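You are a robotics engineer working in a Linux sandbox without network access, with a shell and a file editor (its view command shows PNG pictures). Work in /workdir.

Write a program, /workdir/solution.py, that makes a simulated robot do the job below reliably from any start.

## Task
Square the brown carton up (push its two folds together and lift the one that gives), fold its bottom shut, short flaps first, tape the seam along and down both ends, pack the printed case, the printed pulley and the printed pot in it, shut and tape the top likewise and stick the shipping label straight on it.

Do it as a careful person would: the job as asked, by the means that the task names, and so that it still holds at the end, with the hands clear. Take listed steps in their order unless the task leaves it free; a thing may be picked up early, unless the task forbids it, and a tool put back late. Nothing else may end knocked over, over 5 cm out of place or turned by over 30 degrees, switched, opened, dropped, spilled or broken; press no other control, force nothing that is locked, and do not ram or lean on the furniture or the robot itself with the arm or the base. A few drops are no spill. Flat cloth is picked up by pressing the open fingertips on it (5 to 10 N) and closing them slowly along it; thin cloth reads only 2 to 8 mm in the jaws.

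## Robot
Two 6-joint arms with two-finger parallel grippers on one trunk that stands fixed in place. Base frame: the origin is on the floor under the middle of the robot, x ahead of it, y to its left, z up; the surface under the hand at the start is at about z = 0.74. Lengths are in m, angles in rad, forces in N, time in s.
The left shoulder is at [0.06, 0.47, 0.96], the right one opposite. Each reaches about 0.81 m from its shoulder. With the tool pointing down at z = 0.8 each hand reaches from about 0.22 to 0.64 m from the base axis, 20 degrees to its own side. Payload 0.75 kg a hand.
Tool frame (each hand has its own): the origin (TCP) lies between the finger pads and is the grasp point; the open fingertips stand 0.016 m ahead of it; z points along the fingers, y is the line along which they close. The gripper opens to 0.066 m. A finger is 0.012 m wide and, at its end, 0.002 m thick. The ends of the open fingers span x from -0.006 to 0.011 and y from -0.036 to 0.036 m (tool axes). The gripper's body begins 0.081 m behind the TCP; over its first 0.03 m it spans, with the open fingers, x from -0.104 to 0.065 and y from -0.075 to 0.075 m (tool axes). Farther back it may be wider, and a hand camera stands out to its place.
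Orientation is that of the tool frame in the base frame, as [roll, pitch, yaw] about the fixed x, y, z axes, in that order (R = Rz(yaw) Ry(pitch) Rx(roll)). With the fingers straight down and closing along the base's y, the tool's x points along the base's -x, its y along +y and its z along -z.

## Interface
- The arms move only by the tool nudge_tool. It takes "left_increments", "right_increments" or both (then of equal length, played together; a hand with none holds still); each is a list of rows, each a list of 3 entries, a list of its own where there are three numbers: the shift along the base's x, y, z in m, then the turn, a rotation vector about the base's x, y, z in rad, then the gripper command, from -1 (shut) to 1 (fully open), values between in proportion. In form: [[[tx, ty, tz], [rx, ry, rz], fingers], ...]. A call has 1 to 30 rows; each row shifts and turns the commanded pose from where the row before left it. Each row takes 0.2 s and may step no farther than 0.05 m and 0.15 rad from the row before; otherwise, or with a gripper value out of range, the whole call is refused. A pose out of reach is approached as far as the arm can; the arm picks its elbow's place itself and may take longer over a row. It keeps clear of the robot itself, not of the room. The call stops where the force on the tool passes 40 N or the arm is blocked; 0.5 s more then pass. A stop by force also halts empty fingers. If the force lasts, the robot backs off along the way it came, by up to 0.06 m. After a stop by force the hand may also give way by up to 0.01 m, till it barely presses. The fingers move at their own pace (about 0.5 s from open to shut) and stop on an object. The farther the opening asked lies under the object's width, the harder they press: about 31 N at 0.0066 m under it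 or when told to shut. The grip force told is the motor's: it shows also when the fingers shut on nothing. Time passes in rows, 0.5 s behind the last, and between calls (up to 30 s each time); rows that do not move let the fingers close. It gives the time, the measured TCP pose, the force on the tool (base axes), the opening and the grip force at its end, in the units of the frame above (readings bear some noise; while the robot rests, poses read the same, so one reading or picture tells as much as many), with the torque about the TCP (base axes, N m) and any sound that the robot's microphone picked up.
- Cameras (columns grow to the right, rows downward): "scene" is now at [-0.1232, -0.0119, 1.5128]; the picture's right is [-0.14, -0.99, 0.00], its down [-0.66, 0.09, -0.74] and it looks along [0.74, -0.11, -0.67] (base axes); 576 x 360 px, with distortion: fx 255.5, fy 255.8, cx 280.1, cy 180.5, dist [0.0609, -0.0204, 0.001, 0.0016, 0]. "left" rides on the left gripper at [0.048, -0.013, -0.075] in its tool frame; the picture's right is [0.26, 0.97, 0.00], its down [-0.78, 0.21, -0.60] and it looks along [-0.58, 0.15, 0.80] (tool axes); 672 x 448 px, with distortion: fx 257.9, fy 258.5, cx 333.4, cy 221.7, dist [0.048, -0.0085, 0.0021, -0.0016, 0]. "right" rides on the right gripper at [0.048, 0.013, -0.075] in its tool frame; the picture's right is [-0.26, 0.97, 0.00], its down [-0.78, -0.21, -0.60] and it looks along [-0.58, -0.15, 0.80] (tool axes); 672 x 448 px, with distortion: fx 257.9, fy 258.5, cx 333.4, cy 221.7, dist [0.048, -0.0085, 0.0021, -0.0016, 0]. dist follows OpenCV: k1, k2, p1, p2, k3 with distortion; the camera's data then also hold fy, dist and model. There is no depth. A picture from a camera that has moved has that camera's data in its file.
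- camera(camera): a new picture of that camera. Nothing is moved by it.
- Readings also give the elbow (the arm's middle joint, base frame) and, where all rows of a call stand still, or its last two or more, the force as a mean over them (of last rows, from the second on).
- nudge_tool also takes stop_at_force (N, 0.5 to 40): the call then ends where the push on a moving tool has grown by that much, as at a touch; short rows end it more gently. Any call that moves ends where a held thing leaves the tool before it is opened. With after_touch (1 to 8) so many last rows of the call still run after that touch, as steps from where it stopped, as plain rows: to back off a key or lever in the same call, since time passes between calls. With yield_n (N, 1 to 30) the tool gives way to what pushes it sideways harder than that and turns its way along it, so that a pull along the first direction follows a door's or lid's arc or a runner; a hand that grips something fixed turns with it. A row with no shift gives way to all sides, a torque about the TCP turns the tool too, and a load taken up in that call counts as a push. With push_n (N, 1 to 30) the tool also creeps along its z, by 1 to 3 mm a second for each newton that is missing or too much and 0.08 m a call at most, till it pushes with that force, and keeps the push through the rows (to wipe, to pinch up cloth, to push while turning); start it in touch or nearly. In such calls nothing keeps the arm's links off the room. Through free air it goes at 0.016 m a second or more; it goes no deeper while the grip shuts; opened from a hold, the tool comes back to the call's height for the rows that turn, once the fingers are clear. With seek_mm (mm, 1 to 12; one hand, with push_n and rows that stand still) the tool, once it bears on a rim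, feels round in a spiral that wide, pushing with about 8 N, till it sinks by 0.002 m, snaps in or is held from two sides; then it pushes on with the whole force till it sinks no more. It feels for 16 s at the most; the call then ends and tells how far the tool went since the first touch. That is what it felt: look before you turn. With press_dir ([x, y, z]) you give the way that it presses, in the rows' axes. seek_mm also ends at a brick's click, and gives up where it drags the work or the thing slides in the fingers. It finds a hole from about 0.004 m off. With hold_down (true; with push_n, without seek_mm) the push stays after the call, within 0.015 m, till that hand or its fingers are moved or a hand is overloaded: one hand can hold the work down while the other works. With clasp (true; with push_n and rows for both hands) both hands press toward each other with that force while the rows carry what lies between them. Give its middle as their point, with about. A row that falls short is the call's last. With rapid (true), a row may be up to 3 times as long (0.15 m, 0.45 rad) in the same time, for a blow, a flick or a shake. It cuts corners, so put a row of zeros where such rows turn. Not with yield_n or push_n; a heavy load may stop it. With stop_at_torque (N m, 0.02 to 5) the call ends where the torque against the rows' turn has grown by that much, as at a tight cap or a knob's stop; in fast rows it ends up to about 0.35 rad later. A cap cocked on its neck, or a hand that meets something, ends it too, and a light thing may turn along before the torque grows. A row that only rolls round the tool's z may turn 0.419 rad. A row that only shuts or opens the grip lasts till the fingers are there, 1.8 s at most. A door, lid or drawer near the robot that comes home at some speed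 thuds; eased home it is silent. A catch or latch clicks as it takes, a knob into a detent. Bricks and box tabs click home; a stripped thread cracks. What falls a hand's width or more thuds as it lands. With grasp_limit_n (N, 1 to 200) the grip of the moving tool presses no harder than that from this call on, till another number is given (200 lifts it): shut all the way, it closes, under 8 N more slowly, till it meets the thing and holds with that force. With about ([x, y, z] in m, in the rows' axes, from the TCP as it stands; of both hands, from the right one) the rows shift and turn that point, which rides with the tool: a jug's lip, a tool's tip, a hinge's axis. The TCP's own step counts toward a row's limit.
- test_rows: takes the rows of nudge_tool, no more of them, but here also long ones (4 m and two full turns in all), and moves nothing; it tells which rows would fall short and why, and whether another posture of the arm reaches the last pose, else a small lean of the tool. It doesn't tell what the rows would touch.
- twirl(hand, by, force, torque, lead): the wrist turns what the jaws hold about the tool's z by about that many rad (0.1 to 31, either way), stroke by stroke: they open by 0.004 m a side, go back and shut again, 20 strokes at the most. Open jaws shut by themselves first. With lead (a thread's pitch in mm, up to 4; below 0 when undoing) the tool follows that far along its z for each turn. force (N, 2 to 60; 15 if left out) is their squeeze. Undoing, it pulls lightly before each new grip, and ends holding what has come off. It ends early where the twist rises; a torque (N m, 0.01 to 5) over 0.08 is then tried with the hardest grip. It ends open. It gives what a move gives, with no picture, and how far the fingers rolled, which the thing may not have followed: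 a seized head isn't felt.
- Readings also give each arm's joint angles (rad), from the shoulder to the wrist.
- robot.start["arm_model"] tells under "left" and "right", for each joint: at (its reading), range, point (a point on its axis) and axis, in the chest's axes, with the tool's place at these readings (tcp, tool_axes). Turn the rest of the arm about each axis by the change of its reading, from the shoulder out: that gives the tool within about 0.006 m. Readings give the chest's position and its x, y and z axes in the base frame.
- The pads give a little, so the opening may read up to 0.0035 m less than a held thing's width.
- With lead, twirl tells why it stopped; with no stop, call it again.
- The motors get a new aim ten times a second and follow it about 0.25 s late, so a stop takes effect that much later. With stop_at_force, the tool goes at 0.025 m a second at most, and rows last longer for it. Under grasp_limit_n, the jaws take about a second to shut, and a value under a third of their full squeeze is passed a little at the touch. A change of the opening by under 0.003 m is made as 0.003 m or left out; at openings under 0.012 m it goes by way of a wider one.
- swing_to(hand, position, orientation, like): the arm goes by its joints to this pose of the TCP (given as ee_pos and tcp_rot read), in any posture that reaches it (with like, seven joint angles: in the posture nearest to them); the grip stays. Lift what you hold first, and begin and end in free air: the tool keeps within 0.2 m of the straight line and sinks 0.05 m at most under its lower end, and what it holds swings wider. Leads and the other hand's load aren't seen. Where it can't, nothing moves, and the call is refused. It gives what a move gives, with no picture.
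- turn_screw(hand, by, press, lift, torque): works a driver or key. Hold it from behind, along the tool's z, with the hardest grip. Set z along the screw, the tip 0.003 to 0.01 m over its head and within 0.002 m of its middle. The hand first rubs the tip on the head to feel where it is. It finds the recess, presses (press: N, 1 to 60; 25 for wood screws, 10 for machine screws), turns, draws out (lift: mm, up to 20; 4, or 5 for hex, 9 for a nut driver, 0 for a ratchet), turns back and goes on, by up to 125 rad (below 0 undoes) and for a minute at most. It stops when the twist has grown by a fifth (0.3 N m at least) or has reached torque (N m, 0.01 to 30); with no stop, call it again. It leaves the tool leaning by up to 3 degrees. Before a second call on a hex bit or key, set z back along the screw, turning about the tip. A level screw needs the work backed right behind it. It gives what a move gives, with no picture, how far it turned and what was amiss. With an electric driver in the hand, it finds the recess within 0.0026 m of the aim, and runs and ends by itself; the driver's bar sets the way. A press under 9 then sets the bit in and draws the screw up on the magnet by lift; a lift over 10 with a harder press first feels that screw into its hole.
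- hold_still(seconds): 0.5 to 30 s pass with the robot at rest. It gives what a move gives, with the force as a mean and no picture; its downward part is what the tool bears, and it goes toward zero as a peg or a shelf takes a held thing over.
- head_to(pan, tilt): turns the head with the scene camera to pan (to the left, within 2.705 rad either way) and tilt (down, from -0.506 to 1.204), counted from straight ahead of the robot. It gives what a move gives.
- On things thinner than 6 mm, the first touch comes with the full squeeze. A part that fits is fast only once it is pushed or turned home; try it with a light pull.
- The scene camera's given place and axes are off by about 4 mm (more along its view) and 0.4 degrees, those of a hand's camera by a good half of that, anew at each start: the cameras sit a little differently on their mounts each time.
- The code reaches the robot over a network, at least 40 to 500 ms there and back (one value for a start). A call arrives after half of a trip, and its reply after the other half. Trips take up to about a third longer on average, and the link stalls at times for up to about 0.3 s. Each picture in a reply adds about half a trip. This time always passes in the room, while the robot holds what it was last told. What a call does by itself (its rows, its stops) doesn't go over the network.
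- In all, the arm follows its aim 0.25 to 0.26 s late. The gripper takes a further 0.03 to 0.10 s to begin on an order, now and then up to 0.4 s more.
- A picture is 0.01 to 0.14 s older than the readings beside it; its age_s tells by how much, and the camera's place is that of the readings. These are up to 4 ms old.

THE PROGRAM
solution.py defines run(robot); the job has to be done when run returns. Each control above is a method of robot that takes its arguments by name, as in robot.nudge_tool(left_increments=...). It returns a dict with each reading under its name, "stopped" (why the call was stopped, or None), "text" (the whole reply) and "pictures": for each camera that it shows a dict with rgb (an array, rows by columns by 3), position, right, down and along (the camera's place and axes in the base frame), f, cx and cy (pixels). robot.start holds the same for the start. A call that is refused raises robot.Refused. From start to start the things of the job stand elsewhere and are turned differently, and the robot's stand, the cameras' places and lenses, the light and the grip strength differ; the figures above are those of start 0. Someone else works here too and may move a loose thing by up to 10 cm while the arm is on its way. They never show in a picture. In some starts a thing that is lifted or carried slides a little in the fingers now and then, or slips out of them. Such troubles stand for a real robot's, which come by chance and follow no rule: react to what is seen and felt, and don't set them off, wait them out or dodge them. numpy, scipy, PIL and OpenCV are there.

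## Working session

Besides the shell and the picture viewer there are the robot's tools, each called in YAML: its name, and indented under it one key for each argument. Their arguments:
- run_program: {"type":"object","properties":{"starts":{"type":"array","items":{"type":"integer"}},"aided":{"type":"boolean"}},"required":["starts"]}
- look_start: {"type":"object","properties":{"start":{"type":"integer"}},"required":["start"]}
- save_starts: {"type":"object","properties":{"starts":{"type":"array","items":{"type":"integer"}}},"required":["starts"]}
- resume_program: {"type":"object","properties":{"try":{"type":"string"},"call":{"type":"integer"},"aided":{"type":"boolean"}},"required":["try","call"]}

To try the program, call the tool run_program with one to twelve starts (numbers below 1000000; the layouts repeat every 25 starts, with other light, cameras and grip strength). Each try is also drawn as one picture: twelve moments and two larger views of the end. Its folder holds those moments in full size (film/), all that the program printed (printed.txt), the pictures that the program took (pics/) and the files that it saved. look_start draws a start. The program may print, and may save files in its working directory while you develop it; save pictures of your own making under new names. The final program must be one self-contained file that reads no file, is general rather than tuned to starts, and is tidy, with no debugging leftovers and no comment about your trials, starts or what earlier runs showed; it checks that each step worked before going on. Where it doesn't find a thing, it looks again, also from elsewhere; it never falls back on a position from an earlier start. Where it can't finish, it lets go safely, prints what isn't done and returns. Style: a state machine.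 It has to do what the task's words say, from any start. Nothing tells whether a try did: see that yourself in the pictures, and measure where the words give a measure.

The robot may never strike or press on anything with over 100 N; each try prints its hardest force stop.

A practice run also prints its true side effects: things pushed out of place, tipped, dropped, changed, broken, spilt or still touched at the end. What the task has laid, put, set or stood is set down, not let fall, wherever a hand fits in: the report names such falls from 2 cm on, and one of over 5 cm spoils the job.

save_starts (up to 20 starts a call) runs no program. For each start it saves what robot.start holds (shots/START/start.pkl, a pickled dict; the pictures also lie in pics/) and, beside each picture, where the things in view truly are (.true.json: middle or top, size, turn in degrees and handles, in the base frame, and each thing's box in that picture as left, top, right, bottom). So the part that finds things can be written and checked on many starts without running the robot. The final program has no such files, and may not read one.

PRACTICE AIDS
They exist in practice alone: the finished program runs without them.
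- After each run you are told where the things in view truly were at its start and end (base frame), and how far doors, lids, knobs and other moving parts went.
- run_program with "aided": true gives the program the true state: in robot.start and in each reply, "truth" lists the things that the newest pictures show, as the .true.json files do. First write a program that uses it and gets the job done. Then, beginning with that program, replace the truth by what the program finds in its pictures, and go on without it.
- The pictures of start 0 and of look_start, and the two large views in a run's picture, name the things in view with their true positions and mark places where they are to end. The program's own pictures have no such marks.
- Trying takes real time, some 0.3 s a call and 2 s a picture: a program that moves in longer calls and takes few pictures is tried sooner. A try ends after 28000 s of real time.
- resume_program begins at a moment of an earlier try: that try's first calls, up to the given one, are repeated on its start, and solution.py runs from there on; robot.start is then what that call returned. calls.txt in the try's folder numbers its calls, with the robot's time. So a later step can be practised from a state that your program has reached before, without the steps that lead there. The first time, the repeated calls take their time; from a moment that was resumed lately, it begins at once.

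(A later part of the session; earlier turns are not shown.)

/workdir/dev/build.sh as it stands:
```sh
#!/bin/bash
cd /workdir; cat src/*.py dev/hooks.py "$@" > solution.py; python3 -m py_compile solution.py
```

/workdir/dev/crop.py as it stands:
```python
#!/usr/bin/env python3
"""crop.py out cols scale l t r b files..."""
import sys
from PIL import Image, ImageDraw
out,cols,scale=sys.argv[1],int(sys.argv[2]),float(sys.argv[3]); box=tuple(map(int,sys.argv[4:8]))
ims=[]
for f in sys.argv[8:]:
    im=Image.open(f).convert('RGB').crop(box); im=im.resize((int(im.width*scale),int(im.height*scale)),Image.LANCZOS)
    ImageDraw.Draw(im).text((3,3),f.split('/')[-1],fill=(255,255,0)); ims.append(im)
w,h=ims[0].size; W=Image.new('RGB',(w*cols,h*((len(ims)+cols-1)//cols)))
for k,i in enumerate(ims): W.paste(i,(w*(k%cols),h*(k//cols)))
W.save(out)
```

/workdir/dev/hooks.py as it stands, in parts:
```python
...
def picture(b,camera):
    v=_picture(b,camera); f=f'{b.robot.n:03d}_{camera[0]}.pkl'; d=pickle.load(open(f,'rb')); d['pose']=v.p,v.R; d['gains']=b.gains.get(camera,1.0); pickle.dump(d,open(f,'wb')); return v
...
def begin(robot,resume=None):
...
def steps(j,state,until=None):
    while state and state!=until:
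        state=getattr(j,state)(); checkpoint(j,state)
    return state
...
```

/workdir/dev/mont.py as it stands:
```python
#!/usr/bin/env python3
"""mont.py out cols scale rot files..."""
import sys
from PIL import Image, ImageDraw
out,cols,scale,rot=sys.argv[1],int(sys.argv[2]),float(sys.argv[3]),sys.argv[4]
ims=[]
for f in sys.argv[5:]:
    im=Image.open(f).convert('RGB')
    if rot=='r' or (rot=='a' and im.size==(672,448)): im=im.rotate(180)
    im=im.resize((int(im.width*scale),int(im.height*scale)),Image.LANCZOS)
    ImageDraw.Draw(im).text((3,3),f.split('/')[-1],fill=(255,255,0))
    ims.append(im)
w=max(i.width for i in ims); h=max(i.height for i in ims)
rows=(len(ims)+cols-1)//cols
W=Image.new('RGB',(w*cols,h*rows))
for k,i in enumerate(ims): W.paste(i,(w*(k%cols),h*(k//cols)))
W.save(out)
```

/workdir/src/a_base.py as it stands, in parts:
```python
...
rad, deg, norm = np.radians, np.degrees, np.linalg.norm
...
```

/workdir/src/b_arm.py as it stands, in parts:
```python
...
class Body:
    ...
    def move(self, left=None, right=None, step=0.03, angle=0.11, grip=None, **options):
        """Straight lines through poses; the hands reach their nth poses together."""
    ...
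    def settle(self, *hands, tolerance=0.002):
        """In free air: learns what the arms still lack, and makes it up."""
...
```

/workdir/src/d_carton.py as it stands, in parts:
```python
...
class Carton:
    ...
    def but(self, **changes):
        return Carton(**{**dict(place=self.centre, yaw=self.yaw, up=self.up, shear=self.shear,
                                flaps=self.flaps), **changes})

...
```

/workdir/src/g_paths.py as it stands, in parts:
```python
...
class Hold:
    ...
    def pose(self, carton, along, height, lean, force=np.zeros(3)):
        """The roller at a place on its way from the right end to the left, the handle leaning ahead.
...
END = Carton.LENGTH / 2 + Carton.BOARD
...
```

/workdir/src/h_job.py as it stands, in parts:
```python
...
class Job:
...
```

```bash
cd /workdir/runs; python3 ../dev/crop.py /tmp/m.png 3 4 250 130 410 290 089_start20/325_s.png 089_start20/365_s.png 089_start20/388_s.png; grep -h -n "snap" 07[4-8]_start20/printed.txt | cut -c1-200; grep -h "true\[" 076_start20/printed.txt 075_start20/printed.txt | cut -c1-160 | head -50
```

```text
18:  #163>> heard: snap
19:#164 off goal[150   0  90] read[142   3  86] true[ -5 -13  75] lean29 side-4 yaw15 piv42 grip[-70 -13 -18] C[143  24]y-10 F[  0  -6 -12] snap
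17:  #148>> heard: snap
18:#148 roll goal[40  0 14] read[48 -4  7] true[ 16 -31  13] lean31 side7 yaw3 piv32 grip[-64 -11 -11] C[6 3]y1 F[ -1 -11  -4] snap
22:#155 [126 -20] off[-5  0  0] true[124 -11 -31] lean44 side-2 yaw-6 piv33 g[-64 -13 -12] F[-5  6  3] rip snap
#132 [-126  -45] off[ 1 -2 -6] true[-128    1  -57] lean-1 side-3 yaw-0 piv38 g[-65  -8  -7] F[18  0 -3] rip
#133 [-126   -6] off[ 1  1 -4] true[-128   -1  -17] lean-1 side-3 yaw5 piv38 g[-67  -8  -7] F[  6  -2 -12] rip
#134 [-126   -2] off[ 0  2 -3] true[-130    0  -13] lean-0 side-3 yaw4 piv37 g[-67  -7  -7] F[  6  -3 -12]
#135 [-126    2] off[ 1  2 -4] true[-128    2   -9] lean-0 side-3 yaw2 piv37 g[-67  -8  -7] F[  8  -2 -12]
#136 [-126    6] off[7 3 5] true[-122    6    4] lean-2 side-4 yaw-1 piv38 g[-66  -8  -7] F[ 5 -2 -8] rip
#137 [-126   10] off[26  5 10] true[-78  -2  16] lean-12 side-3 yaw4 piv37 g[-70  -9  -8] F[ 0  2 -9]
#138 [-100   20] off[19 -1 -4] true[-68   0  10] lean-7 side-2 yaw-1 piv38 g[-68 -10  -8] F[12  5  0]
#139 [-85  20] off[14 -2 -3] true[-66  -5  10] lean-4 side-2 yaw2 piv37 g[-68  -9  -8] F[10  5  6] rip
#140 [-50  20] off[13 -3 -4] true[-31  -4  10] lean-2 side-2 yaw1 piv38 g[-66 -10  -9] F[10  6  6] rip
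#141 [-15  20] off[12 -2 -3] true[ 5  1 10] lean1 side-3 yaw-1 piv38 g[-68 -10  -9] F[8 6 8] rip
#142 [-15  20] off[11 -2 -3] true[-4 -3 10] lean3 side-2 yaw1 piv38 g[-67  -9  -9] F[7 8 8] rip
#146 beside goal[-15   0  20] read[-7 -3 17] true[-8 -4 10] lean4 side-2 yaw1 piv37 g[-67 -10  -9] C[6 3]y1 F[4 5 4]
#147 [40 20] off[7 0 0] true[61 -1 10] lean18 side-2 yaw1 piv37 g[-65 -11 -11] F[-1 -9  2] rip rip
#148 [88 20] off[ 3  0 -2] true[90 -5 12] lean46 side0 yaw1 piv36 g[-62 -12 -11] F[  2 -13   2] rip
#149 [94 20] off[ 3  0 -3] true[95 -5 11] lean46 side1 yaw2 piv36 g[-61 -12 -12] F[  1 -14   2] rip
#150 [98 20] off[ 3 -1 -3] true[100  -4  11] lean46 side0 yaw2 piv37 g[-61 -13 -11] F[  2 -14   1]
#151 [102  20] off[ 3 -1 -2] true[104  -6  12] lean46 side0 yaw1 piv36 g[-61 -12 -12] F[  2 -14   1]
#152 [106  20] off[ 4 -2 -3] true[109  -9  11] lean46 side1 yaw1 piv36 g[-61 -13 -11] F[  1 -13   1]
#153 [110  20] off[ 19  -8 -24] true[147 -14 -25] lean36 side1 yaw-1 piv36 g[-64 -12 -12] F[  1 -14  -7]
#154 [126   0] off[-3 -2 -8] true[125 -10 -17] lean43 side-1 yaw-4 piv35 g[-64 -14 -12] F[ -1 -10  -5] rip
#155 [126 -20] off[-5  0  0] true[124 -11 -31] lean44 side-2 yaw-6 piv33 g[-64 -13 -12] F[-5  6  3] rip snap
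#156 [126 -42] off[-5 -1  1] true[126 -15 -54] lean44 side-2 yaw-7 piv32 g[-64 -14 -12] F[-5  7  1]
#157 [134 -40] off[-7  1  4] true[143 -14 -56] lean41 side-1 yaw-7 piv32 g[-65 -13 -13] F[  0 -12  -4]
#159 off goal[144   0  92] read[138   2  85] true[150  -2  71] lean28 side-1 yaw-1 piv36 g[-67 -13 -13] C[6 3]y1 F[  0   2 -10]
#162 back goal[-167    0   80] read[-170    0   80] true[-168    1   69] lean0 side-4 yaw1 piv39 g[-71  -9  -7] C[6 4]y1 F[-11  -4 -12]
#134 roll goal[-126    0  -45] read[-107    1  -46] true[-129    3  -56] lean2 side-3 yaw1 piv38 grip[-66  -8  -7] C[6 2]y1 F[17  0 -4] rip
#135 roll goal[-126    0   -6] read[-105    0  -10] true[-131    4  -21] lean3 side-3 yaw0 piv39 grip[-66  -8  -7] C[6 2]y1 F[  7  -2 -11] rip
#136 roll goal[-125    0   -2] read[-105    1   -5] true[-129    3  -15] lean3 side-3 yaw3 piv39 grip[-65  -7  -7] C[6 2]y1 F[  6  -2 -11]
#137 roll goal[-126    0    2] read[-105    0   -1] true[-129    3  -11] lean3 side-3 yaw2 piv39 grip[-66  -8  -7] C[6 2]y1 F[  5  -3 -12]
#138 roll goal[-126    0    6] read[-105    1    4] true[-129    3   -6] lean3 side-3 yaw3 piv39 grip[-66  -8  -7] C[6 2]y1 F[ 6 -2 -9]
#139 roll goal[-125    0   10] read[-98   3  14] true[-122    7    4] lean1 side-4 yaw1 piv39 grip[-66  -9  -8] C[6 2]y1 F[ 4 -2 -8] rip
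#140 roll goal[-100    0   14] read[-103   -8   -4] true[-129   -5  -12] lean8 side-1 yaw2 piv39 grip[-65  -9  -8] C[6 2]y1 F[14  4  0]
#141 roll goal[-60   0  14] read[-87 -10  -5] true[-129  -17  -10] lean18 side3 yaw7 piv36 grip[-65  -9  -7] C[6 2]y1 F[18  3  0] rip
#142 roll goal[-15   0  14] read[-17  -4  14] true[-67 -28  12] lean19 side6 yaw9 piv32 grip[-65  -9  -8] C[6 3]y1 F[3 0 2]
#143 roll goal[-15   0  14] read[-21  -4  14] true[-66 -29  12] lean18 side6 yaw9 piv32 grip[-65 -10  -9] C[6 3]y1 F[5 4 6]
#147 beside goal[-15   0  14] read[-22  -4  14] true[-63 -28  11] lean17 side5 yaw7 piv32 grip[-66 -10  -9] C[6 3]y1 F[4 4 4]
#148 roll goal[40  0 14] read[48 -4  7] true[ 16 -31  13] lean31 side7 yaw3 piv32 grip[-64 -11 -11] C[6 3]y1 F[ -1 -11  -4] snap
#149 roll goal[98  0 14] read[110  -6   2] true[ 85 -25  11] lean48 side5 yaw1 piv34 grip[-64 -13 -13] C[6 3]y1 F[  1 -14  -4]
#150 roll goal[104   0  14] read[114  -6   2] true[ 89 -25  12] lean49 side5 yaw1 piv34 grip[-64 -12 -13] C[6 3]y1 F[  2 -14  -5]
#151 roll goal[107   0  14] read[118  -6   2] true[ 93 -25  12] lean49 side5 yaw1 piv34 grip[-64 -13 -13] C[6 3]y1 F[  1 -14  -4]
#152 roll goal[112   0  14] read[121  -6   3] true[ 96 -24  12] lean49 side5 yaw1 piv34 grip[-65 -12 -13] C[6 3]y1 F[  2 -14  -4]
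#153 roll goal[116   0  14] read[126  -5   2] true[102 -22  12] lean48 side4 yaw0 piv34 grip[-63 -13 -13] C[6 3]y1 F[  2 -15  -5]
#154 roll goal[119   0  14] read[130  -5   3] true[104 -22  12] lean49 side4 yaw0 piv34 grip[-65 -13 -14] C[6 3]y1 F[  2 -15  -5]
#155 roll goal[124   0  14] read[133  -5   2] true[109 -21  12] lean49 side4 yaw1 piv35 grip[-63 -13 -14] C[6 3]y1 F[  2 -14  -4]
#156 roll goal[128   0  14] read[141  -8  -6] true[134 -19 -10] lean42 side1 yaw-2 piv35 grip[-64 -13 -15] C[6 3]y1 F[  2 -16  -8]
#157 roll goal[126   0   2] read[117  -3  -4] true[123 -14 -19] lean40 side-0 yaw-3 piv35 grip[-67 -13 -15] C[6 3]y1 F[-3 11 -1]
#158 roll goal[126   0 -16] read[108   0  -8] true[123 -13 -30] lean39 side-1 yaw-4 piv34 grip[-67 -13 -15] C[6 3]y1 F[-5 10  4]
#159 roll goal[126   0 -46] read[108  12 -10] true[124 -12 -31] lean41 side-2 yaw-6 piv30 grip[-66 -13 -14] C[6 3]y1 F[-10  16  16]
#160 roll goal[133   0 -46] read[128   2 -39] true[130 -20 -49] lean43 side0 yaw-5 piv32 grip[-65 -13 -16] C[6 3]y1 F[  2 -15  -7]
#162 off goal[150   0  90] read[146   2  84] true[151 -21  77] lean28 side2 yaw-5 piv32 grip[-65 -14 -15] C[6 3]y1 F[  1  -4 -11]
```

View /tmp/m.png

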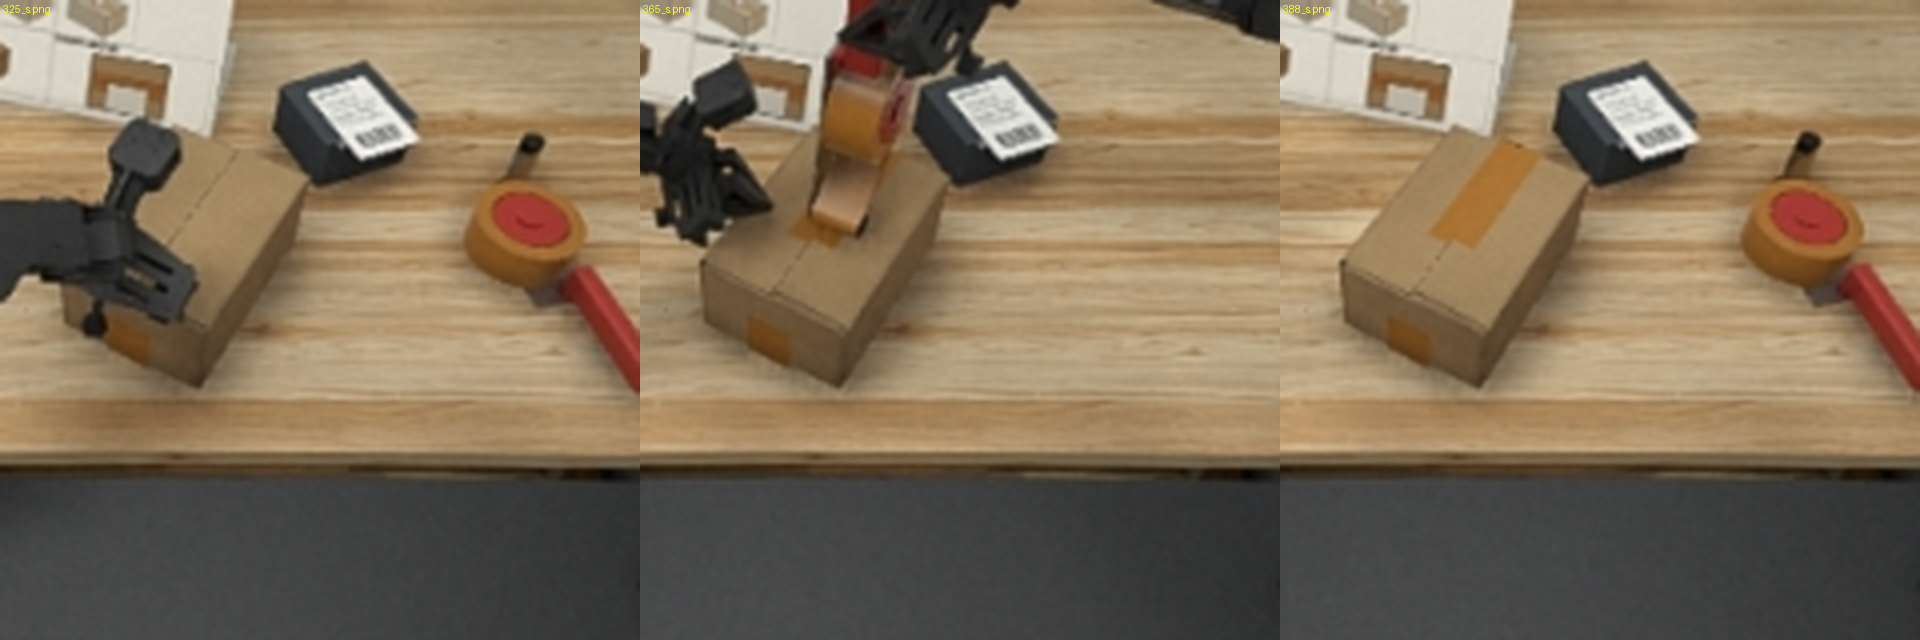

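View /workdir/runs/089_start20/348_l.png

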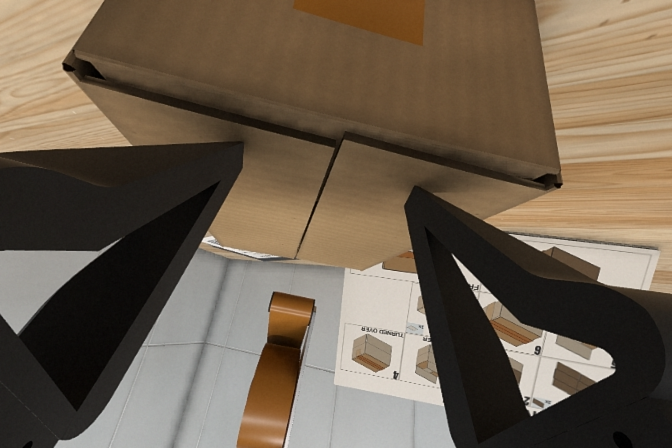

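```bash
cd /workdir; cat > /tmp/x.py <<'E'
def run(robot):
    j,st=begin(robot,('089_start20',348)); b=j.body
    j.carton=j.carton.but(yaw=rad(-33))
    roll=Job.roll
    def r2(s,along,height,lean,*a):
        o=roll(s,along,height,lean,*a)
        if lean!=-2 or height<-0.04: b.picture('left'); b.picture('scene')
        return o
    Job.roll=r2
    steps(j,st,'take_label')
E
dev/build.sh /tmp/x.py
```

```text
(no output)
```

resume_program:
  try: "runs/089_start20"
  call: 348
  aided: true

```text
start 20: the program crashed; ended at 682 s after 87 calls; force stops 0; side effects: carton back top is still touched; pc gun is still touched; picture: runs/091_start20/film.png
truly, at the start (base frame, m): brown carton middle [0.434, -0.011, 0.742], turned -108.0 degrees; printed case middle [0.376, 0.247, 0.763], turned -36.0 degrees; brown carton inside top [0.392, 0.003, 0.818], turned -108.0 degrees; printed pulley middle [0.439, 0.317, 0.764], turned -42.0 degrees; printed pot middle [0.502, 0.388, 0.769], turned -42.0 degrees; shipping label middle [0.613, -0.273, 0.815], turned -68.0 degrees; red tape gun middle [0.444, -0.451, 0.769], turned 0.0 degrees; parts board middle [0.439, 0.317, 0.744], turned -42.0 degrees; brown carton left bottom flap middle [0.364, 0.049, 0.748], turned to 0.0 degrees (shut 90.0, open 0.0); brown carton front bottom flap middle [0.35, 0.016, 0.742], turned to 0.0 degrees (shut 90.0, open 0.0); brown carton left wall middle [0.445, 0.022, 0.748], turned to 2.0 degrees (shut 90.0, open 0.0); brown carton left top flap middle [0.526, -0.004, 0.748], turned to 0.0 degrees (shut 90.0, open 0.0); brown carton front top flap middle [0.519, -0.038, 0.742], turned to 0.0 degrees (shut 90.0, open 0.0); brown carton back bottom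 flap middle [0.304, -0.126, 0.751], turned to 0.0 degrees (shut 90.0, open 0.0)
truly, at the end (base frame, m): brown carton middle [0.401, -0.133, 0.792], turned 148.0 degrees; printed pot middle [0.464, 0.362, 0.769], turned -77.0 degrees; shipping label middle [0.613, -0.273, 0.815], turned -68.0 degrees; brown carton back top flap middle [0.458, -0.032, 0.843], turned to 90.5 degrees (shut 90.0, open 0.0); brown carton back wall middle [0.478, 0.0, 0.792], turned to 92.2 degrees (shut 90.0, open 0.0); brown carton right top flap middle [0.378, -0.026, 0.836], turned to 94.7 degrees (shut 90.0, open 0.0); red tape gun middle [0.227, 0.052, 0.978], turned -31.0 degrees; brown carton front top flap middle [0.422, -0.1, 0.843], turned to 90.4 degrees (shut 90.0, open 0.0); brown carton right wall middle [0.345, -0.007, 0.792], turned to 87.8 degrees (shut 90.0, open 0.0); label feeder middle [0.637, -0.263, 0.777], turned -68.0 degrees; parts board middle [0.439, 0.317, 0.744], turned -42.0 degrees; leaflet middle [0.798, 0.069, 0.873], turned -106.0 degrees
truly, parts that move: brown carton left bottom flap turns from 90 (shut) to 0 (open) degrees: 0 at the start, 0 to 91.2 on the way, 90.5 at the end; brown carton front bottom flap turns from 90 (shut) to 0 (open) degrees: 0 at the start, 0 to 90.3 on the way, 90.1 at the end; brown carton left wall turns from 90 (shut) to 0 (open) degrees: 2 at the start, 2 to 87.8 on the way, 87.8 at the end; brown carton left top flap turns from 90 (shut) to 0 (open) degrees: 0 at the start, 0 to 172 on the way, 96 at the end; brown carton front top flap turns from 90 (shut) to 0 (open) degrees: 0 at the start, 0 to 90.5 on the way, 90.4 at the end; brown carton back bottom flap turns from 90 (shut) to 0 (open) degrees: 0 at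 the start, 0 to 0 on the way, 0 at the end; brown carton back top flap turns from 90 (shut) to 0 (open) degrees: 0.6 at the start, 0.6 to 90.5 on the way, 90.5 at the end; brown carton back wall turns from 90 (shut) to 0 (open) degrees: 92.2 at the start, 92.2 to 92.2 on the way, 92.2 at the end
82 [88 20] off[ 21  -8 -16] true[130 -11 -12] lean36 side-1 yaw-1 piv37 g[-63 -12 -10] F[  0 -13  -4] rip
#385 [94 20] off[ 21  -8 -15] true[135 -11 -12] lean36 side-1 yaw-1 piv37 g[-64 -12 -10] F[ -1 -12  -4]
#388 [98 20] off[ 22  -9 -16] true[141 -10 -13] lean36 side-1 yaw0 piv37 g[-64 -12 -10] F[  0 -12  -5]
#391 [102  20] off[ 22  -9 -16] true[145 -11 -13] lean36 side-1 yaw0 piv37 g[-64 -12 -11] F[  0 -12  -5]
#394 [106  20] off[ 22 -10 -16] true[150 -11 -13] lean36 side-1 yaw0 piv37 g[-63 -13 -10] F[  0 -12  -4]
#397 [110  20] off[ 21  -9 -16] true[153 -11 -13] lean36 side-1 yaw0 piv37 g[-64 -12 -10] F[  1 -12  -6]
#400 [114  20] off[ 21  -9 -15] true[156 -12 -12] lean36 side-1 yaw-1 piv37 g[-64 -12 -10] F[  0 -11  -5]
#403 [118  20] off[ 20  -9 -15] true[158 -12 -12] lean36 side-1 yaw-1 piv37 g[-64 -12 -10] F[  1 -12  -5]
#406 [122  20] off[ 22  -9 -16] true[165 -12 -13] lean36 side-1 yaw-1 piv37 g[-64 -13 -10] F[  1 -12  -4]
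#409 [126  20] off[ 20  -8 -16] true[168 -10 -13] lean36 side-1 yaw0 piv37 g[-63 -11 -11] F[  2 -11  -5]
#412 [130  20] off[ 21  -8 -16] true[173 -10 -13] lean36 side-1 yaw0 piv37 g[-64 -12 -11] F[  0 -12  -4]
#415 [134  20] off[ 21  -8 -15] true[177 -11 -13] lean36 side-1 yaw0 piv37 g[-64 -12 -11] F[  1 -11  -3]
#418 [138  20] off[ 21  -8 -15] true[179 -11 -12] lean36 side-1 yaw-1 piv37 g[-64 -12 -10] F[  2 -12  -6]
#421 [142  20] off[ 20  -9 -15] true[182 -12 -12] lean36 side-1 yaw-1 piv37 g[-63 -13 -11] F[  1 -13  -5]
#424 [146  20] off[ 20  -8 -14] true[187 -10 -12] lean36 side-1 yaw0 piv37 g[-65 -12 -11] F[  1 -12  -6]
#427 [150  20] off[ 19  -8 -15] true[192 -11 -13] lean36 side-1 yaw-1 piv37 g[-64 -12 -10] F[  1 -13  -5]
#430 [154  20] off[ 19  -9 -16] true[195 -11 -12] lean36 side-1 yaw0 piv37 g[-63 -13 -10] F[  1 -12  -5]
#433 [158  20] off[ 19  -9 -15] true[197 -11 -11] lean37 side-1 yaw-0 piv37 g[-64 -12 -10] F[  1 -12  -5]
Traceback (most recent call last):
  File "solution.py", line 1736, in run
    steps(j,st,'take_label')
    ~~~~~^^^^^^^^^^^^^^^^^^^
  File "solution.py", line 1690, in steps
    state=getattr(j,state)(); checkpoint(j,state)
  File "solution.py", line 1507, in tape2
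    raise Failed("the roller does not go over the far edge")
<run_path>.Failed: the roller does not go over the far edge
```

```bash
cd /workdir/runs/091_start20; head -16 printed.txt | cut -c1-150; ls *_l.png | head -12 | tr '\n' ' '; python3 ../../dev/mont.py /tmp/m.png 3 0.8 a $(ls *_l.png | head -9); python3 ../../dev/crop.py /tmp/m2.png 5 2.4 250 110 410 290 $(ls *_s.png | head -10)
```

```text
#353 [-126  -45] off[-1 -1 -1] true[-128    6  -52] lean1 side-4 yaw0 piv39 g[-67  -7  -5] F[19  2 -7] rip
#356 [-126   -6] off[1 0 2] true[-130    0  -10] lean2 side-3 yaw5 piv37 g[-67  -8  -5] F[  6  -2 -11] rip
#357 [-126   -2] off[2 1 5] true[-127    6   -3] lean1 side-4 yaw0 piv38 g[-67  -8  -5] F[ 6 -2 -9]
#358 [-126    2] off[ 9  3 12] true[-120    6    6] lean1 side-4 yaw2 piv37 g[-68  -9  -5] F[ 5 -3 -7] rip
#359 [-126    6] off[30  7 14] true[-66   7  20] lean-12 side-3 yaw-2 piv37 g[-70 -10  -6] F[-1  0 -8]
#360 [-100   20] off[25 -2 -3] true[-57 -11  13] lean-6 side-1 yaw7 piv36 g[-69  -9  -6] F[16  6 -3]
  #363>> heard: snap, rip
#363 [-85  20] off[19 -5 -5] true[-54 -12  10] lean-3 side-1 yaw6 piv37 g[-68  -9  -6] F[14  6  2] snap rip
#366 [-50  20] off[16 -6 -5] true[-19  -6   9] lean-2 side-1 yaw-1 piv37 g[-70  -9  -7] F[12  6  1] rip
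#369 [-15  20] off[17 -6 -5] true[16 -8 10] lean1 side-1 yaw0 piv37 g[-68  -9  -8] F[10  6  1] rip
#372 [-15  20] off[10 -7 -4] true[-1 -9 10] lean5 side-1 yaw0 piv37 g[-68  -8  -8] F[9 7 2] rip
== #374 t=632 tape2
#378 beside goal[-15   0  20] read[-6 -8 17] true[ -2 -11  10] lean5 side-1 yaw1 piv37 g[-68 -10  -8] C[0 4]y1 F[ 6  6 -2]
#379 [40 20] off[14 -5  0] true[75 -7 10] lean17 side-2 yaw0 piv37 g[-67 -10  -9] F[ 0 -2  4] rip rip
#382 [88 20] off[ 21  -8 -16] true[130 -11 -12] lean36 side-1 yaw-1 piv37 g[-63 -12 -10] F[  0 -13  -4] rip
#385 [94 20] off[ 21  -8 -15] true[135 -11 -12] lean36 side-1 yaw-1 piv37 g[-64 -12 -10] F[ -1 -12  -4]
354_l.png 361_l.png 364_l.png 367_l.png 370_l.png 373_l.png 380_l.png 383_l.png 386_l.png 389_l.png 392_l.png 395_l.png 
```

View /tmp/m.png

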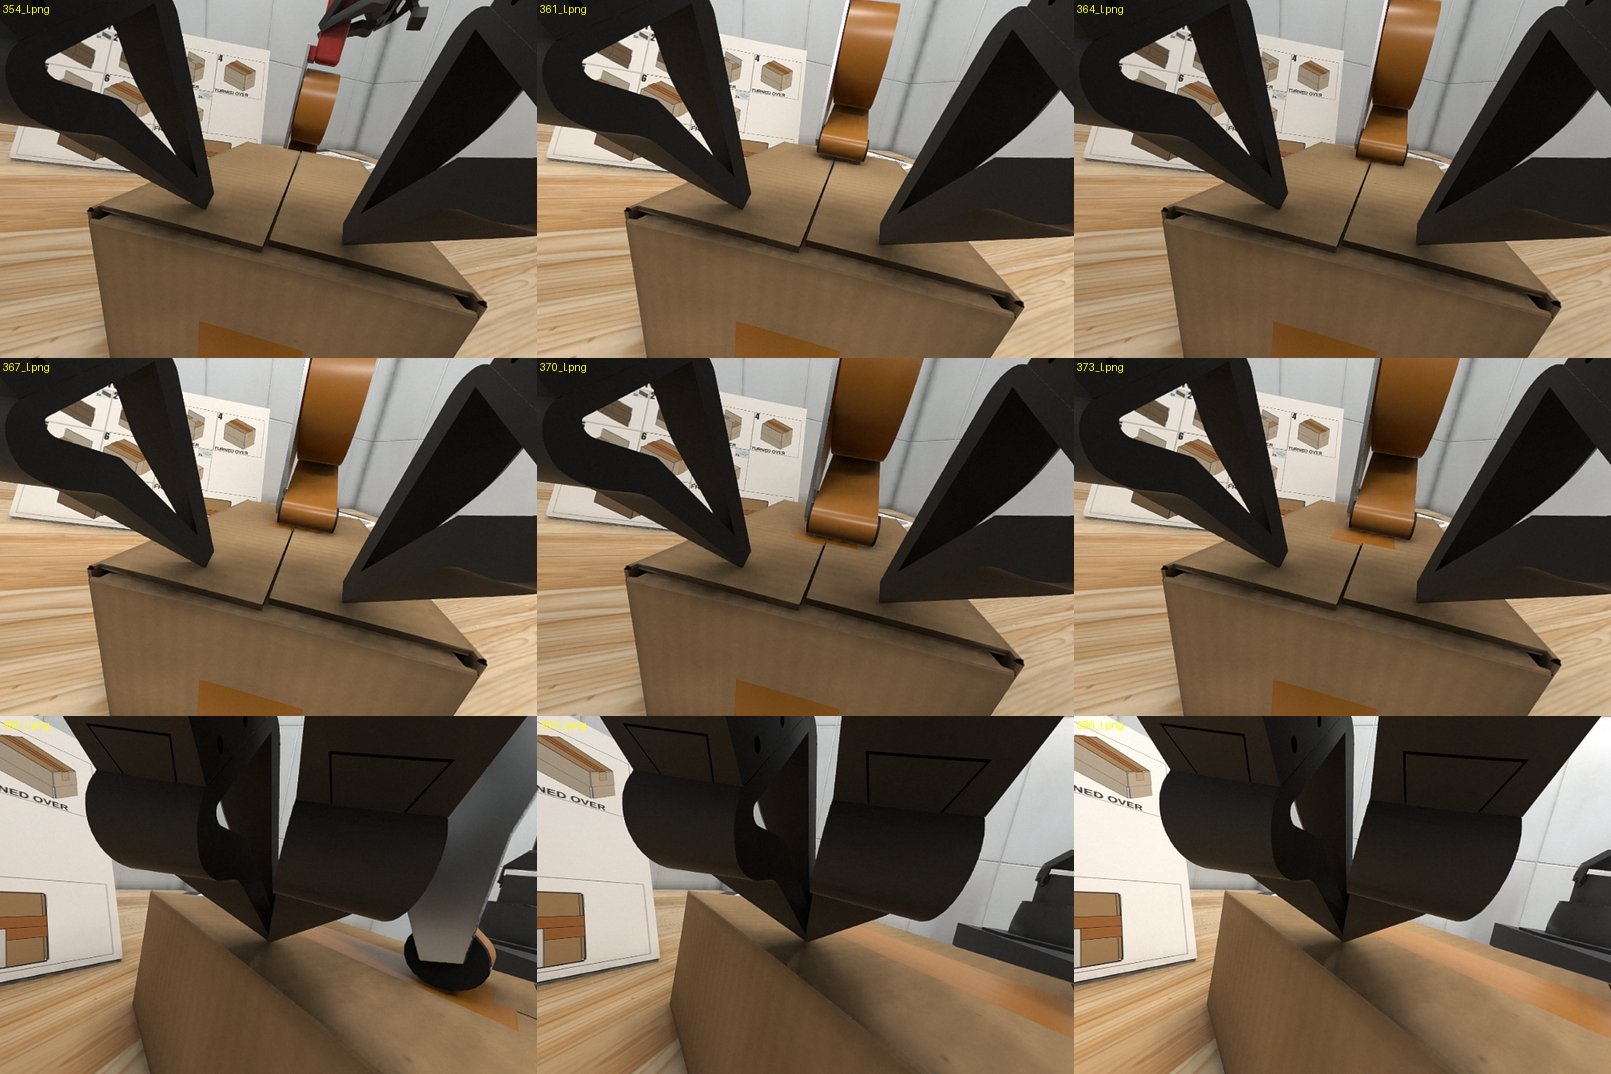

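View /tmp/m2.png

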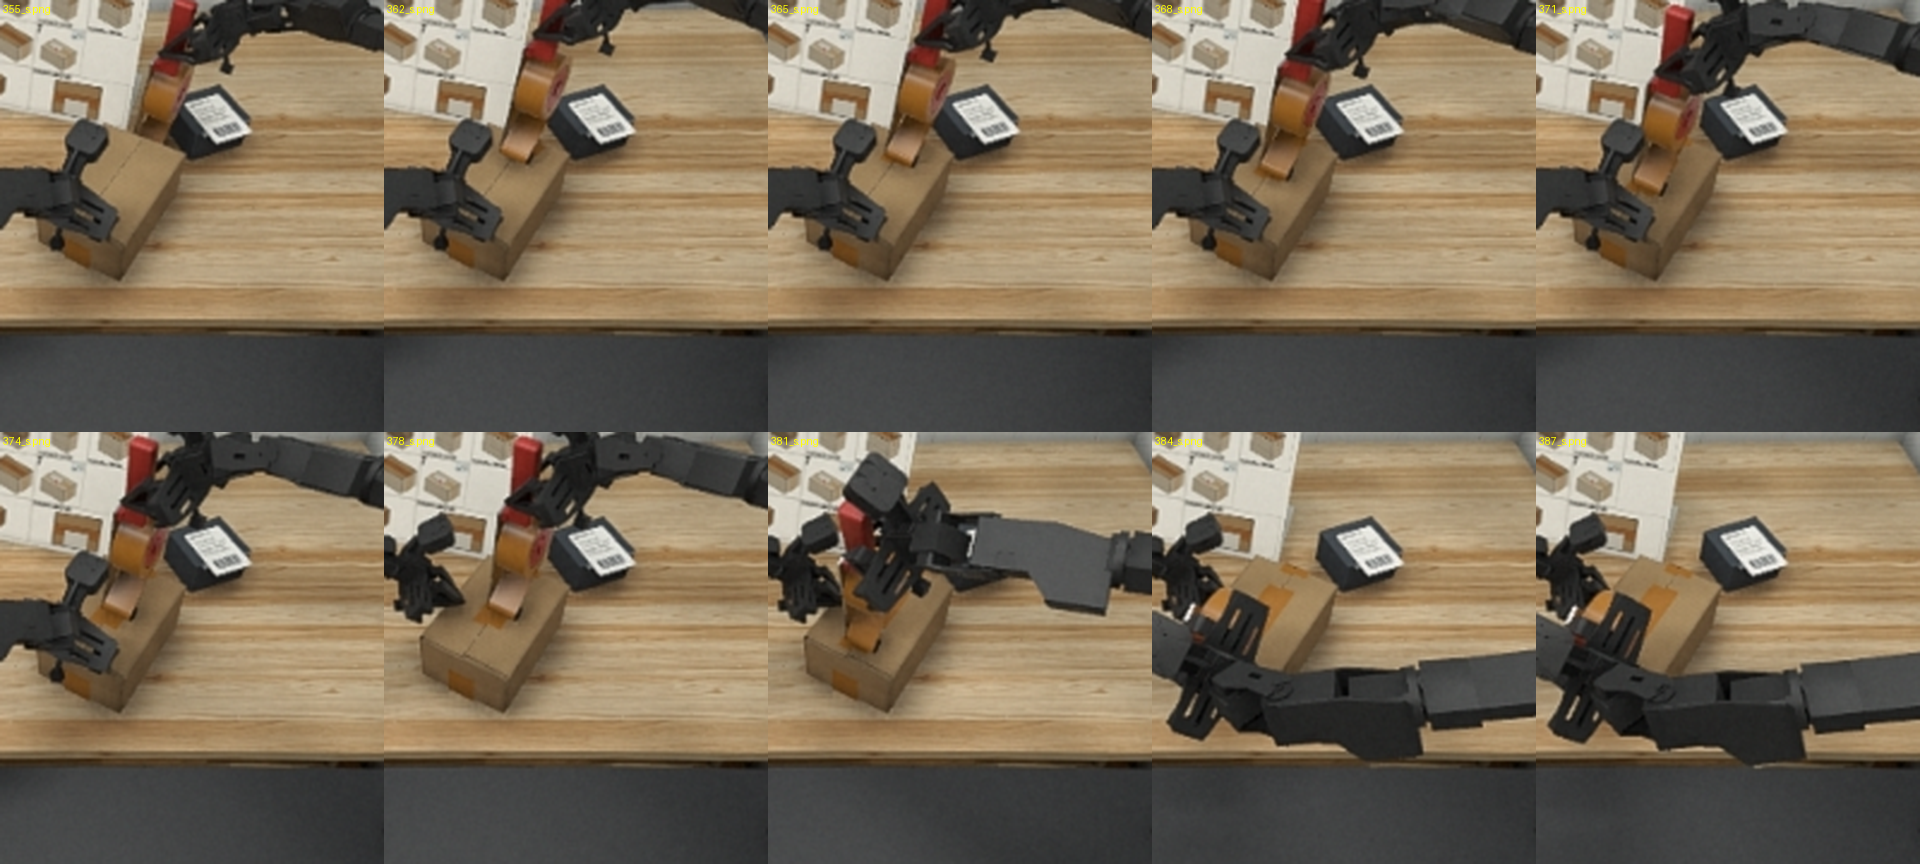

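```bash
cd /workdir; cat > /tmp/x.py <<'E'
def run(robot):
    j,st=begin(robot,('089_start20',348)); b=j.body
    j.carton=j.carton.but(yaw=rad(-32),place=j.carton.centre+0.006*j.carton.n)
    b.move(right=j.hold.pose(j.carton,-0.1,0.04,0)); b.settle('right')
    for h in (0.03,0.024,0.02): j.roll(-0.1,h,0)
    for k,f in enumerate((0,1,2,3,4,5,6)):
        j.roll(-0.1+0.008*k,0.02,0,0,f); j.roll(-0.1+0.008*(k+1),0.02,0,0,f)
    b.picture('scene')
    print('lift')
    for h in np.arange(0.02,0.1,0.008):
        j.roll(-0.04,h,0)
    b.picture('scene'); b.picture('left')
    print('wall')
    b.move(right=[j.hold.pose(j.carton,-0.15,0.06,0),j.hold.pose(j.carton,-0.15,-0.045,-2)]); b.settle('right')
    for k,f in enumerate((0,0.5,1,1.5,2,2.5,3,3.5)):
        j.roll(-END-0.012,-0.05+0.006*k,-2,f)
    for h in np.arange(-0.004,0.03,0.004):
        j.roll(-END-0.012,h,-2,1.5)
    j.roll(-0.1,0.02,0,1,5)
    j.roll(-0.07,0.02,0,1,5)
    j.roll(-0.03,0.02,0,1,5)
    j.roll(0.01,0.02,0,1,5)
    j.roll(0.0,0.09,0)
    b.picture('scene'); b.picture('left')
E
dev/build.sh /tmp/x.py
```

```text
(no output)
```

resume_program:
  try: "runs/089_start20"
  call: 348
  aided: true

```text
start 20: the program ran to its end; ended at 671 s after 60 calls; force stops 0; side effects: carton back top is still touched; carton front top is still touched; pc gun is still touched; picture: runs/092_start20/film.png
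truly, at the start (base frame, m): brown carton middle [0.434, -0.011, 0.742], turned -108.0 degrees; printed case middle [0.376, 0.247, 0.763], turned -36.0 degrees; brown carton inside top [0.392, 0.003, 0.818], turned -108.0 degrees; printed pulley middle [0.439, 0.317, 0.764], turned -42.0 degrees; printed pot middle [0.502, 0.388, 0.769], turned -42.0 degrees; shipping label middle [0.613, -0.273, 0.815], turned -68.0 degrees; red tape gun middle [0.444, -0.451, 0.769], turned 0.0 degrees; parts board middle [0.439, 0.317, 0.744], turned -42.0 degrees; brown carton left bottom flap middle [0.364, 0.049, 0.748], turned to 0.0 degrees (shut 90.0, open 0.0); brown carton front bottom flap middle [0.35, 0.016, 0.742], turned to 0.0 degrees (shut 90.0, open 0.0); brown carton left wall middle [0.445, 0.022, 0.748], turned to 2.0 degrees (shut 90.0, open 0.0); brown carton left top flap middle [0.526, -0.004, 0.748], turned to 0.0 degrees (shut 90.0, open 0.0); brown carton front top flap middle [0.519, -0.038, 0.742], turned to 0.0 degrees (shut 90.0, open 0.0); brown carton back bottom flap middle [0.304, -0.126, 0.751], turned to 0.0 degrees (shut 90.0, open 0.0)
truly, at the end (base frame, m): brown carton middle [0.401, -0.133, 0.792], turned 148.0 degrees; shipping label middle [0.613, -0.273, 0.815], turned -68.0 degrees; brown carton right top flap middle [0.378, -0.026, 0.836], turned to 94.7 degrees (shut 90.0, open 0.0); brown carton right wall middle [0.345, -0.007, 0.792], turned to 87.8 degrees (shut 90.0, open 0.0); red tape gun middle [0.48, -0.087, 1.065], turned 49.0 degrees; brown carton back top flap middle [0.458, -0.032, 0.843], turned to 90.5 degrees (shut 90.0, open 0.0); brown carton front top flap middle [0.422, -0.101, 0.843], turned to 90.5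 degrees (shut 90.0, open 0.0); brown carton back wall middle [0.478, 0.0, 0.792], turned to 92.2 degrees (shut 90.0, open 0.0); brown carton left top flap middle [0.502, -0.107, 0.835], turned to 96.0 degrees (shut 90.0, open 0.0); brown carton left wall middle [0.535, -0.126, 0.792], turned to 87.8 degrees (shut 90.0, open 0.0); parts board middle [0.439, 0.317, 0.744], turned -42.0 degrees; label feeder middle [0.637, -0.263, 0.777], turned -68.0 degrees; leaflet middle [0.798, 0.069, 0.873], turned -106.0 degrees
truly, parts that move: brown carton left bottom flap turns from 90 (shut) to 0 (open) degrees: 0 at the start, 0 to 0 on the way, 0 at the end; brown carton front bottom flap turns from 90 (shut) to 0 (open) degrees: 0 at the start, 0 to 0 on the way, 0 at the end; brown carton left wall turns from 90 (shut) to 0 (open) degrees: 2 at the start, 2 to 87.8 on the way, 87.8 at the end; brown carton left top flap turns from 90 (shut) to 0 (open) degrees: 0 at the start, 0 to 96 on the way, 96 at the end; brown carton front top flap turns from 90 (shut) to 0 (open) degrees: 0 at the start, 0 to 90.5 on the way, 90.5 at the end; brown carton back bottom flap turns from 90 (shut) to 0 (open) degrees: 0 at the start, 0 to 0 on the way, 0 at the end; brown carton right top flap turns from 90 (shut) to 0 (open) degrees: 94.7 at the start, 94.7 to 94.7 on the way, 94.7 at the end; brown carton right wall turns from 90 (shut) to 0 (open) degrees: 87.8 at the start, 87.8 to 87.8 on the way, 87.8 at the end
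   5  82] lean1 side-3 yaw4 piv38 g[-65  -9  -6] F[  1   1 -10]
#380 [-40  92] off[ 2 -1  2] true[-33   7  91] lean1 side-3 yaw1 piv38 g[-65  -9  -6] F[ -1   0 -10]
wall
#385 [-126  -50] off[-8 -4 -8] true[-128    9  -62] lean-0 side-3 yaw1 piv39 g[-66  -9  -5] F[17  4 -5]
#386 [-126  -44] off[-7 -5 -9] true[-128   11  -56] lean0 side-3 yaw-2 piv39 g[-66 -10  -5] F[10  1 -8]
#387 [-126  -38] off[-9 -3 -8] true[-128    9  -49] lean-0 side-3 yaw1 piv38 g[-66  -9  -5] F[  4  -1 -12]
#388 [-126  -32] off[ -9  -4 -10] true[-128    9  -46] lean-0 side-3 yaw0 piv38 g[-67  -9  -5] F[  6   0 -11] rip
#389 [-126  -26] off[ -7  -5 -10] true[-127    8  -39] lean-0 side-3 yaw1 piv39 g[-65  -9  -5] F[  6   0 -12]
#390 [-126  -20] off[ -5  -3 -10] true[-128    8  -36] lean0 side-3 yaw2 piv38 g[-67  -8  -5] F[  6   0 -11]
#391 [-126  -14] off[-3 -2 -8] true[-128    8  -28] lean1 side-3 yaw4 piv38 g[-67  -9  -5] F[  4  -2 -10]
#392 [-126   -8] off[ -2  -3 -10] true[-127    8  -24] lean1 side-3 yaw4 piv38 g[-67  -7  -4] F[  6  -1 -11]
#393 [-126   -4] off[ 4 -1 -9] true[-127   15  -20] lean1 side-4 yaw1 piv39 g[-67  -8  -5] F[18  5 -4]
#394 [-126    0] off[ 3 -1 -9] true[-127   15  -16] lean1 side-4 yaw0 piv40 g[-67  -8  -5] F[  3  -1 -11]
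#395 [-126    4] off[ 2 -1 -8] true[-129   14  -13] lean2 side-4 yaw2 piv39 g[-68  -7  -5] F[  4  -1 -11]
#396 [-126    8] off[  2  -2 -10] true[-129   14  -10] lean2 side-4 yaw2 piv40 g[-68  -7  -5] F[  5   0 -12]
#397 [-126   12] off[ 3 -2 -9] true[-126   15   -4] lean1 side-4 yaw0 piv39 g[-68  -8  -5] F[  4   0 -10]
#398 [-126   16] off[ 6  0 -5] true[-123   14    3] lean1 side-4 yaw2 piv39 g[-67  -8  -6] F[  3   1 -10]
#399 [-126   20] off[10  1 -3] true[-104   19   11] lean-4 side-6 yaw3 piv41 g[-69  -8  -6] F[ 3  1 -9]
#400 [-126   24] off[12  2 -3] true[-105   23   15] lean-4 side-6 yaw-0 piv41 g[-69  -9  -6] F[  0   0 -10]
#401 [-126   28] off[13  1 -4] true[-103   25   18] lean-4 side-6 yaw-3 piv42 g[-69  -9  -6] F[  2   0 -10]
#402 [-100   20] off[ 3 -3 -3] true[-95  18  11] lean1 side-6 yaw2 piv41 g[-68  -9  -6] F[13  5  3]
#403 [-70  20] off[ 2 -3 -3] true[-64  18  11] lean1 side-6 yaw-0 piv41 g[-68  -8  -7] F[12  4  3]
#404 [-30  20] off[ 3 -4 -3] true[-25  17  11] lean1 side-6 yaw2 piv41 g[-68  -9  -6] F[11  6  3]
  #405>> heard: snap
#405 [10 20] off[ 2 -3 -4] true[14 17 11] lean2 side-6 yaw-1 piv41 g[-67  -9  -7] F[9 6 3] snap
#406 [ 0 90] off[-1 -2 -8] true[ 1 20 76] lean2 side-6 yaw-1 piv42 g[-68  -8  -7] F[ -2  -1 -10]
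```

```bash
cd /workdir/runs/092_start20; cut -c1-130 printed.txt | head -38
```

```text
#353 [-100   30] off[-4  0  3] true[-99   8  29] lean1 side-3 yaw1 piv38 g[-66  -9  -5] F[ 9  5 -1]
#354 [-100   24] off[-3 -1  2] true[-99  15  23] lean1 side-4 yaw-4 piv39 g[-65 -10  -5] F[ 3  2 -1]
#355 [-100   20] off[-3 -1  3] true[-98   5  19] lean1 side-3 yaw4 piv38 g[-66  -9  -6] F[4 1 1]
#356 [-100   20] off[-3 -1  3] true[-98   5  19] lean1 side-3 yaw4 piv38 g[-66  -9  -6] F[3 1 0]
#357 [-92  20] off[-1  1  0] true[-89  10  17] lean1 side-3 yaw1 piv38 g[-65  -9  -6] F[15  6 -3]
#358 [-92  20] off[-2 -2 -2] true[-90  10  13] lean2 side-3 yaw-1 piv38 g[-66  -9  -5] F[ 8  4 -6]
#359 [-84  20] off[ 0 -3 -4] true[-82  11  12] lean2 side-3 yaw-1 piv39 g[-65  -9  -5] F[15  6 -3]
#360 [-84  20] off[ 0 -3 -5] true[-81   8  12] lean1 side-3 yaw2 piv38 g[-65  -9  -6] F[16  9 -3]
#361 [-76  20] off[-1 -4 -6] true[-74   9  10] lean2 side-3 yaw-1 piv39 g[-65  -9  -6] F[13  6 -4]
#362 [-76  20] off[-2 -5 -5] true[-76   2  10] lean2 side-2 yaw5 piv38 g[-66  -8  -5] F[14  5 -3]
#363 [-68  20] off[-2 -5 -6] true[-67   5  10] lean2 side-2 yaw1 piv38 g[-65  -8  -5] F[15  7 -2]
#364 [-68  20] off[ 0 -6 -6] true[-69   3  10] lean2 side-2 yaw2 piv38 g[-65 -10  -6] F[11  6 -3]
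#365 [-60  20] off[-2 -6 -6] true[-62   4  10] lean3 side-2 yaw1 piv38 g[-65  -9  -6] F[14  6 -2]
#366 [-60  20] off[ 0 -6 -6] true[-61   2  10] lean2 side-2 yaw3 piv38 g[-64  -9  -6] F[14  6  0]
#367 [-52  20] off[-2 -6 -6] true[-55   2  10] lean3 side-2 yaw4 piv38 g[-65  -8  -6] F[14  6 -1]
#368 [-52  20] off[-1 -6 -6] true[-54   1  10] lean3 side-2 yaw4 piv38 g[-65  -9  -6] F[13  7  1]
#369 [-44  20] off[-3 -7 -6] true[-48   0  10] lean3 side-2 yaw4 piv38 g[-65  -8  -6] F[13  8  0]
lift
#371 [-40  20] off[ 1 -6 -4] true[-33   6  13] lean1 side-3 yaw-0 piv39 g[-65  -9  -6] F[ 8  5 -7]
#372 [-40  28] off[ 2 -2  2] true[-35   7  27] lean1 side-3 yaw2 piv38 g[-65  -9  -5] F[ 7  4 -6]
#373 [-40  36] off[ 1 -1  1] true[-35   6  33] lean1 side-3 yaw1 piv38 g[-66  -9  -6] F[  2   2 -10]
#374 [-40  44] off[ 1 -1  0] true[-34   5  41] lean1 side-3 yaw4 piv38 g[-65  -8  -6] F[  2   2 -11]
#375 [-40  52] off[1 0 0] true[-35   8  49] lean1 side-3 yaw1 piv38 g[-65  -9  -6] F[  1   0 -10]
#376 [-40  60] off[ 0 -1  0] true[-35   5  56] lean1 side-3 yaw4 piv38 g[-66  -9  -6] F[  2   1 -10]
#377 [-40  68] off[2 0 0] true[-35   8  65] lean1 side-3 yaw1 piv38 g[-65  -9  -6] F[  2   2 -10]
#378 [-40  76] off[1 0 1] true[-35   8  74] lean1 side-3 yaw1 piv38 g[-65  -9  -6] F[  0   2 -10]
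#379 [-40  84] off[3 0 1] true[-33   5  82] lean1 side-3 yaw4 piv38 g[-65  -9  -6] F[  1   1 -10]
#380 [-40  92] off[ 2 -1  2] true[-33   7  91] lean1 side-3 yaw1 piv38 g[-65  -9  -6] F[ -1   0 -10]
wall
#385 [-126  -50] off[-8 -4 -8] true[-128    9  -62] lean-0 side-3 yaw1 piv39 g[-66  -9  -5] F[17  4 -5]
#386 [-126  -44] off[-7 -5 -9] true[-128   11  -56] lean0 side-3 yaw-2 piv39 g[-66 -10  -5] F[10  1 -8]
#387 [-126  -38] off[-9 -3 -8] true[-128    9  -49] lean-0 side-3 yaw1 piv38 g[-66  -9  -5] F[  4  -1 -12]
#388 [-126  -32] off[ -9  -4 -10] true[-128    9  -46] lean-0 side-3 yaw0 piv38 g[-67  -9  -5] F[  6   0 -11] rip
#389 [-126  -26] off[ -7  -5 -10] true[-127    8  -39] lean-0 side-3 yaw1 piv39 g[-65  -9  -5] F[  6   0 -12]
#390 [-126  -20] off[ -5  -3 -10] true[-128    8  -36] lean0 side-3 yaw2 piv38 g[-67  -8  -5] F[  6   0 -11]
#391 [-126  -14] off[-3 -2 -8] true[-128    8  -28] lean1 side-3 yaw4 piv38 g[-67  -9  -5] F[  4  -2 -10]
#392 [-126   -8] off[ -2  -3 -10] true[-127    8  -24] lean1 side-3 yaw4 piv38 g[-67  -7  -4] F[  6  -1 -11]
#393 [-126   -4] off[ 4 -1 -9] true[-127   15  -20] lean1 side-4 yaw1 piv39 g[-67  -8  -5] F[18  5 -4]
```

```bash
cd /workdir/runs/092_start20; python3 ../../dev/crop.py /tmp/m.png 3 3.5 250 110 410 290 *_s.png; ls *.png; cat calls.txt | sed -n 383,408p
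```

```text
370_s.png
381_s.png
382_l.png
407_s.png
408_l.png
film.png
383 643.5 s nudge_tool
384 644.5 s nudge_tool
385 646.0 s nudge_tool
386 647.0 s nudge_tool
387 647.9 s nudge_tool
388 648.8 s nudge_tool
389 649.7 s nudge_tool
390 650.6 s nudge_tool
391 651.5 s nudge_tool
392 652.6 s nudge_tool
393 653.8 s nudge_tool
394 654.8 s nudge_tool
395 655.7 s nudge_tool
396 656.6 s nudge_tool
397 657.5 s nudge_tool
398 658.4 s nudge_tool
399 659.3 s nudge_tool
400 660.2 s nudge_tool
401 661.1 s nudge_tool
402 662.9 s nudge_tool
403 664.4 s nudge_tool
404 666.1 s nudge_tool
405 668.0 s nudge_tool
406 670.5 s nudge_tool
407 670.7 s camera
408 671.2 s camera
```

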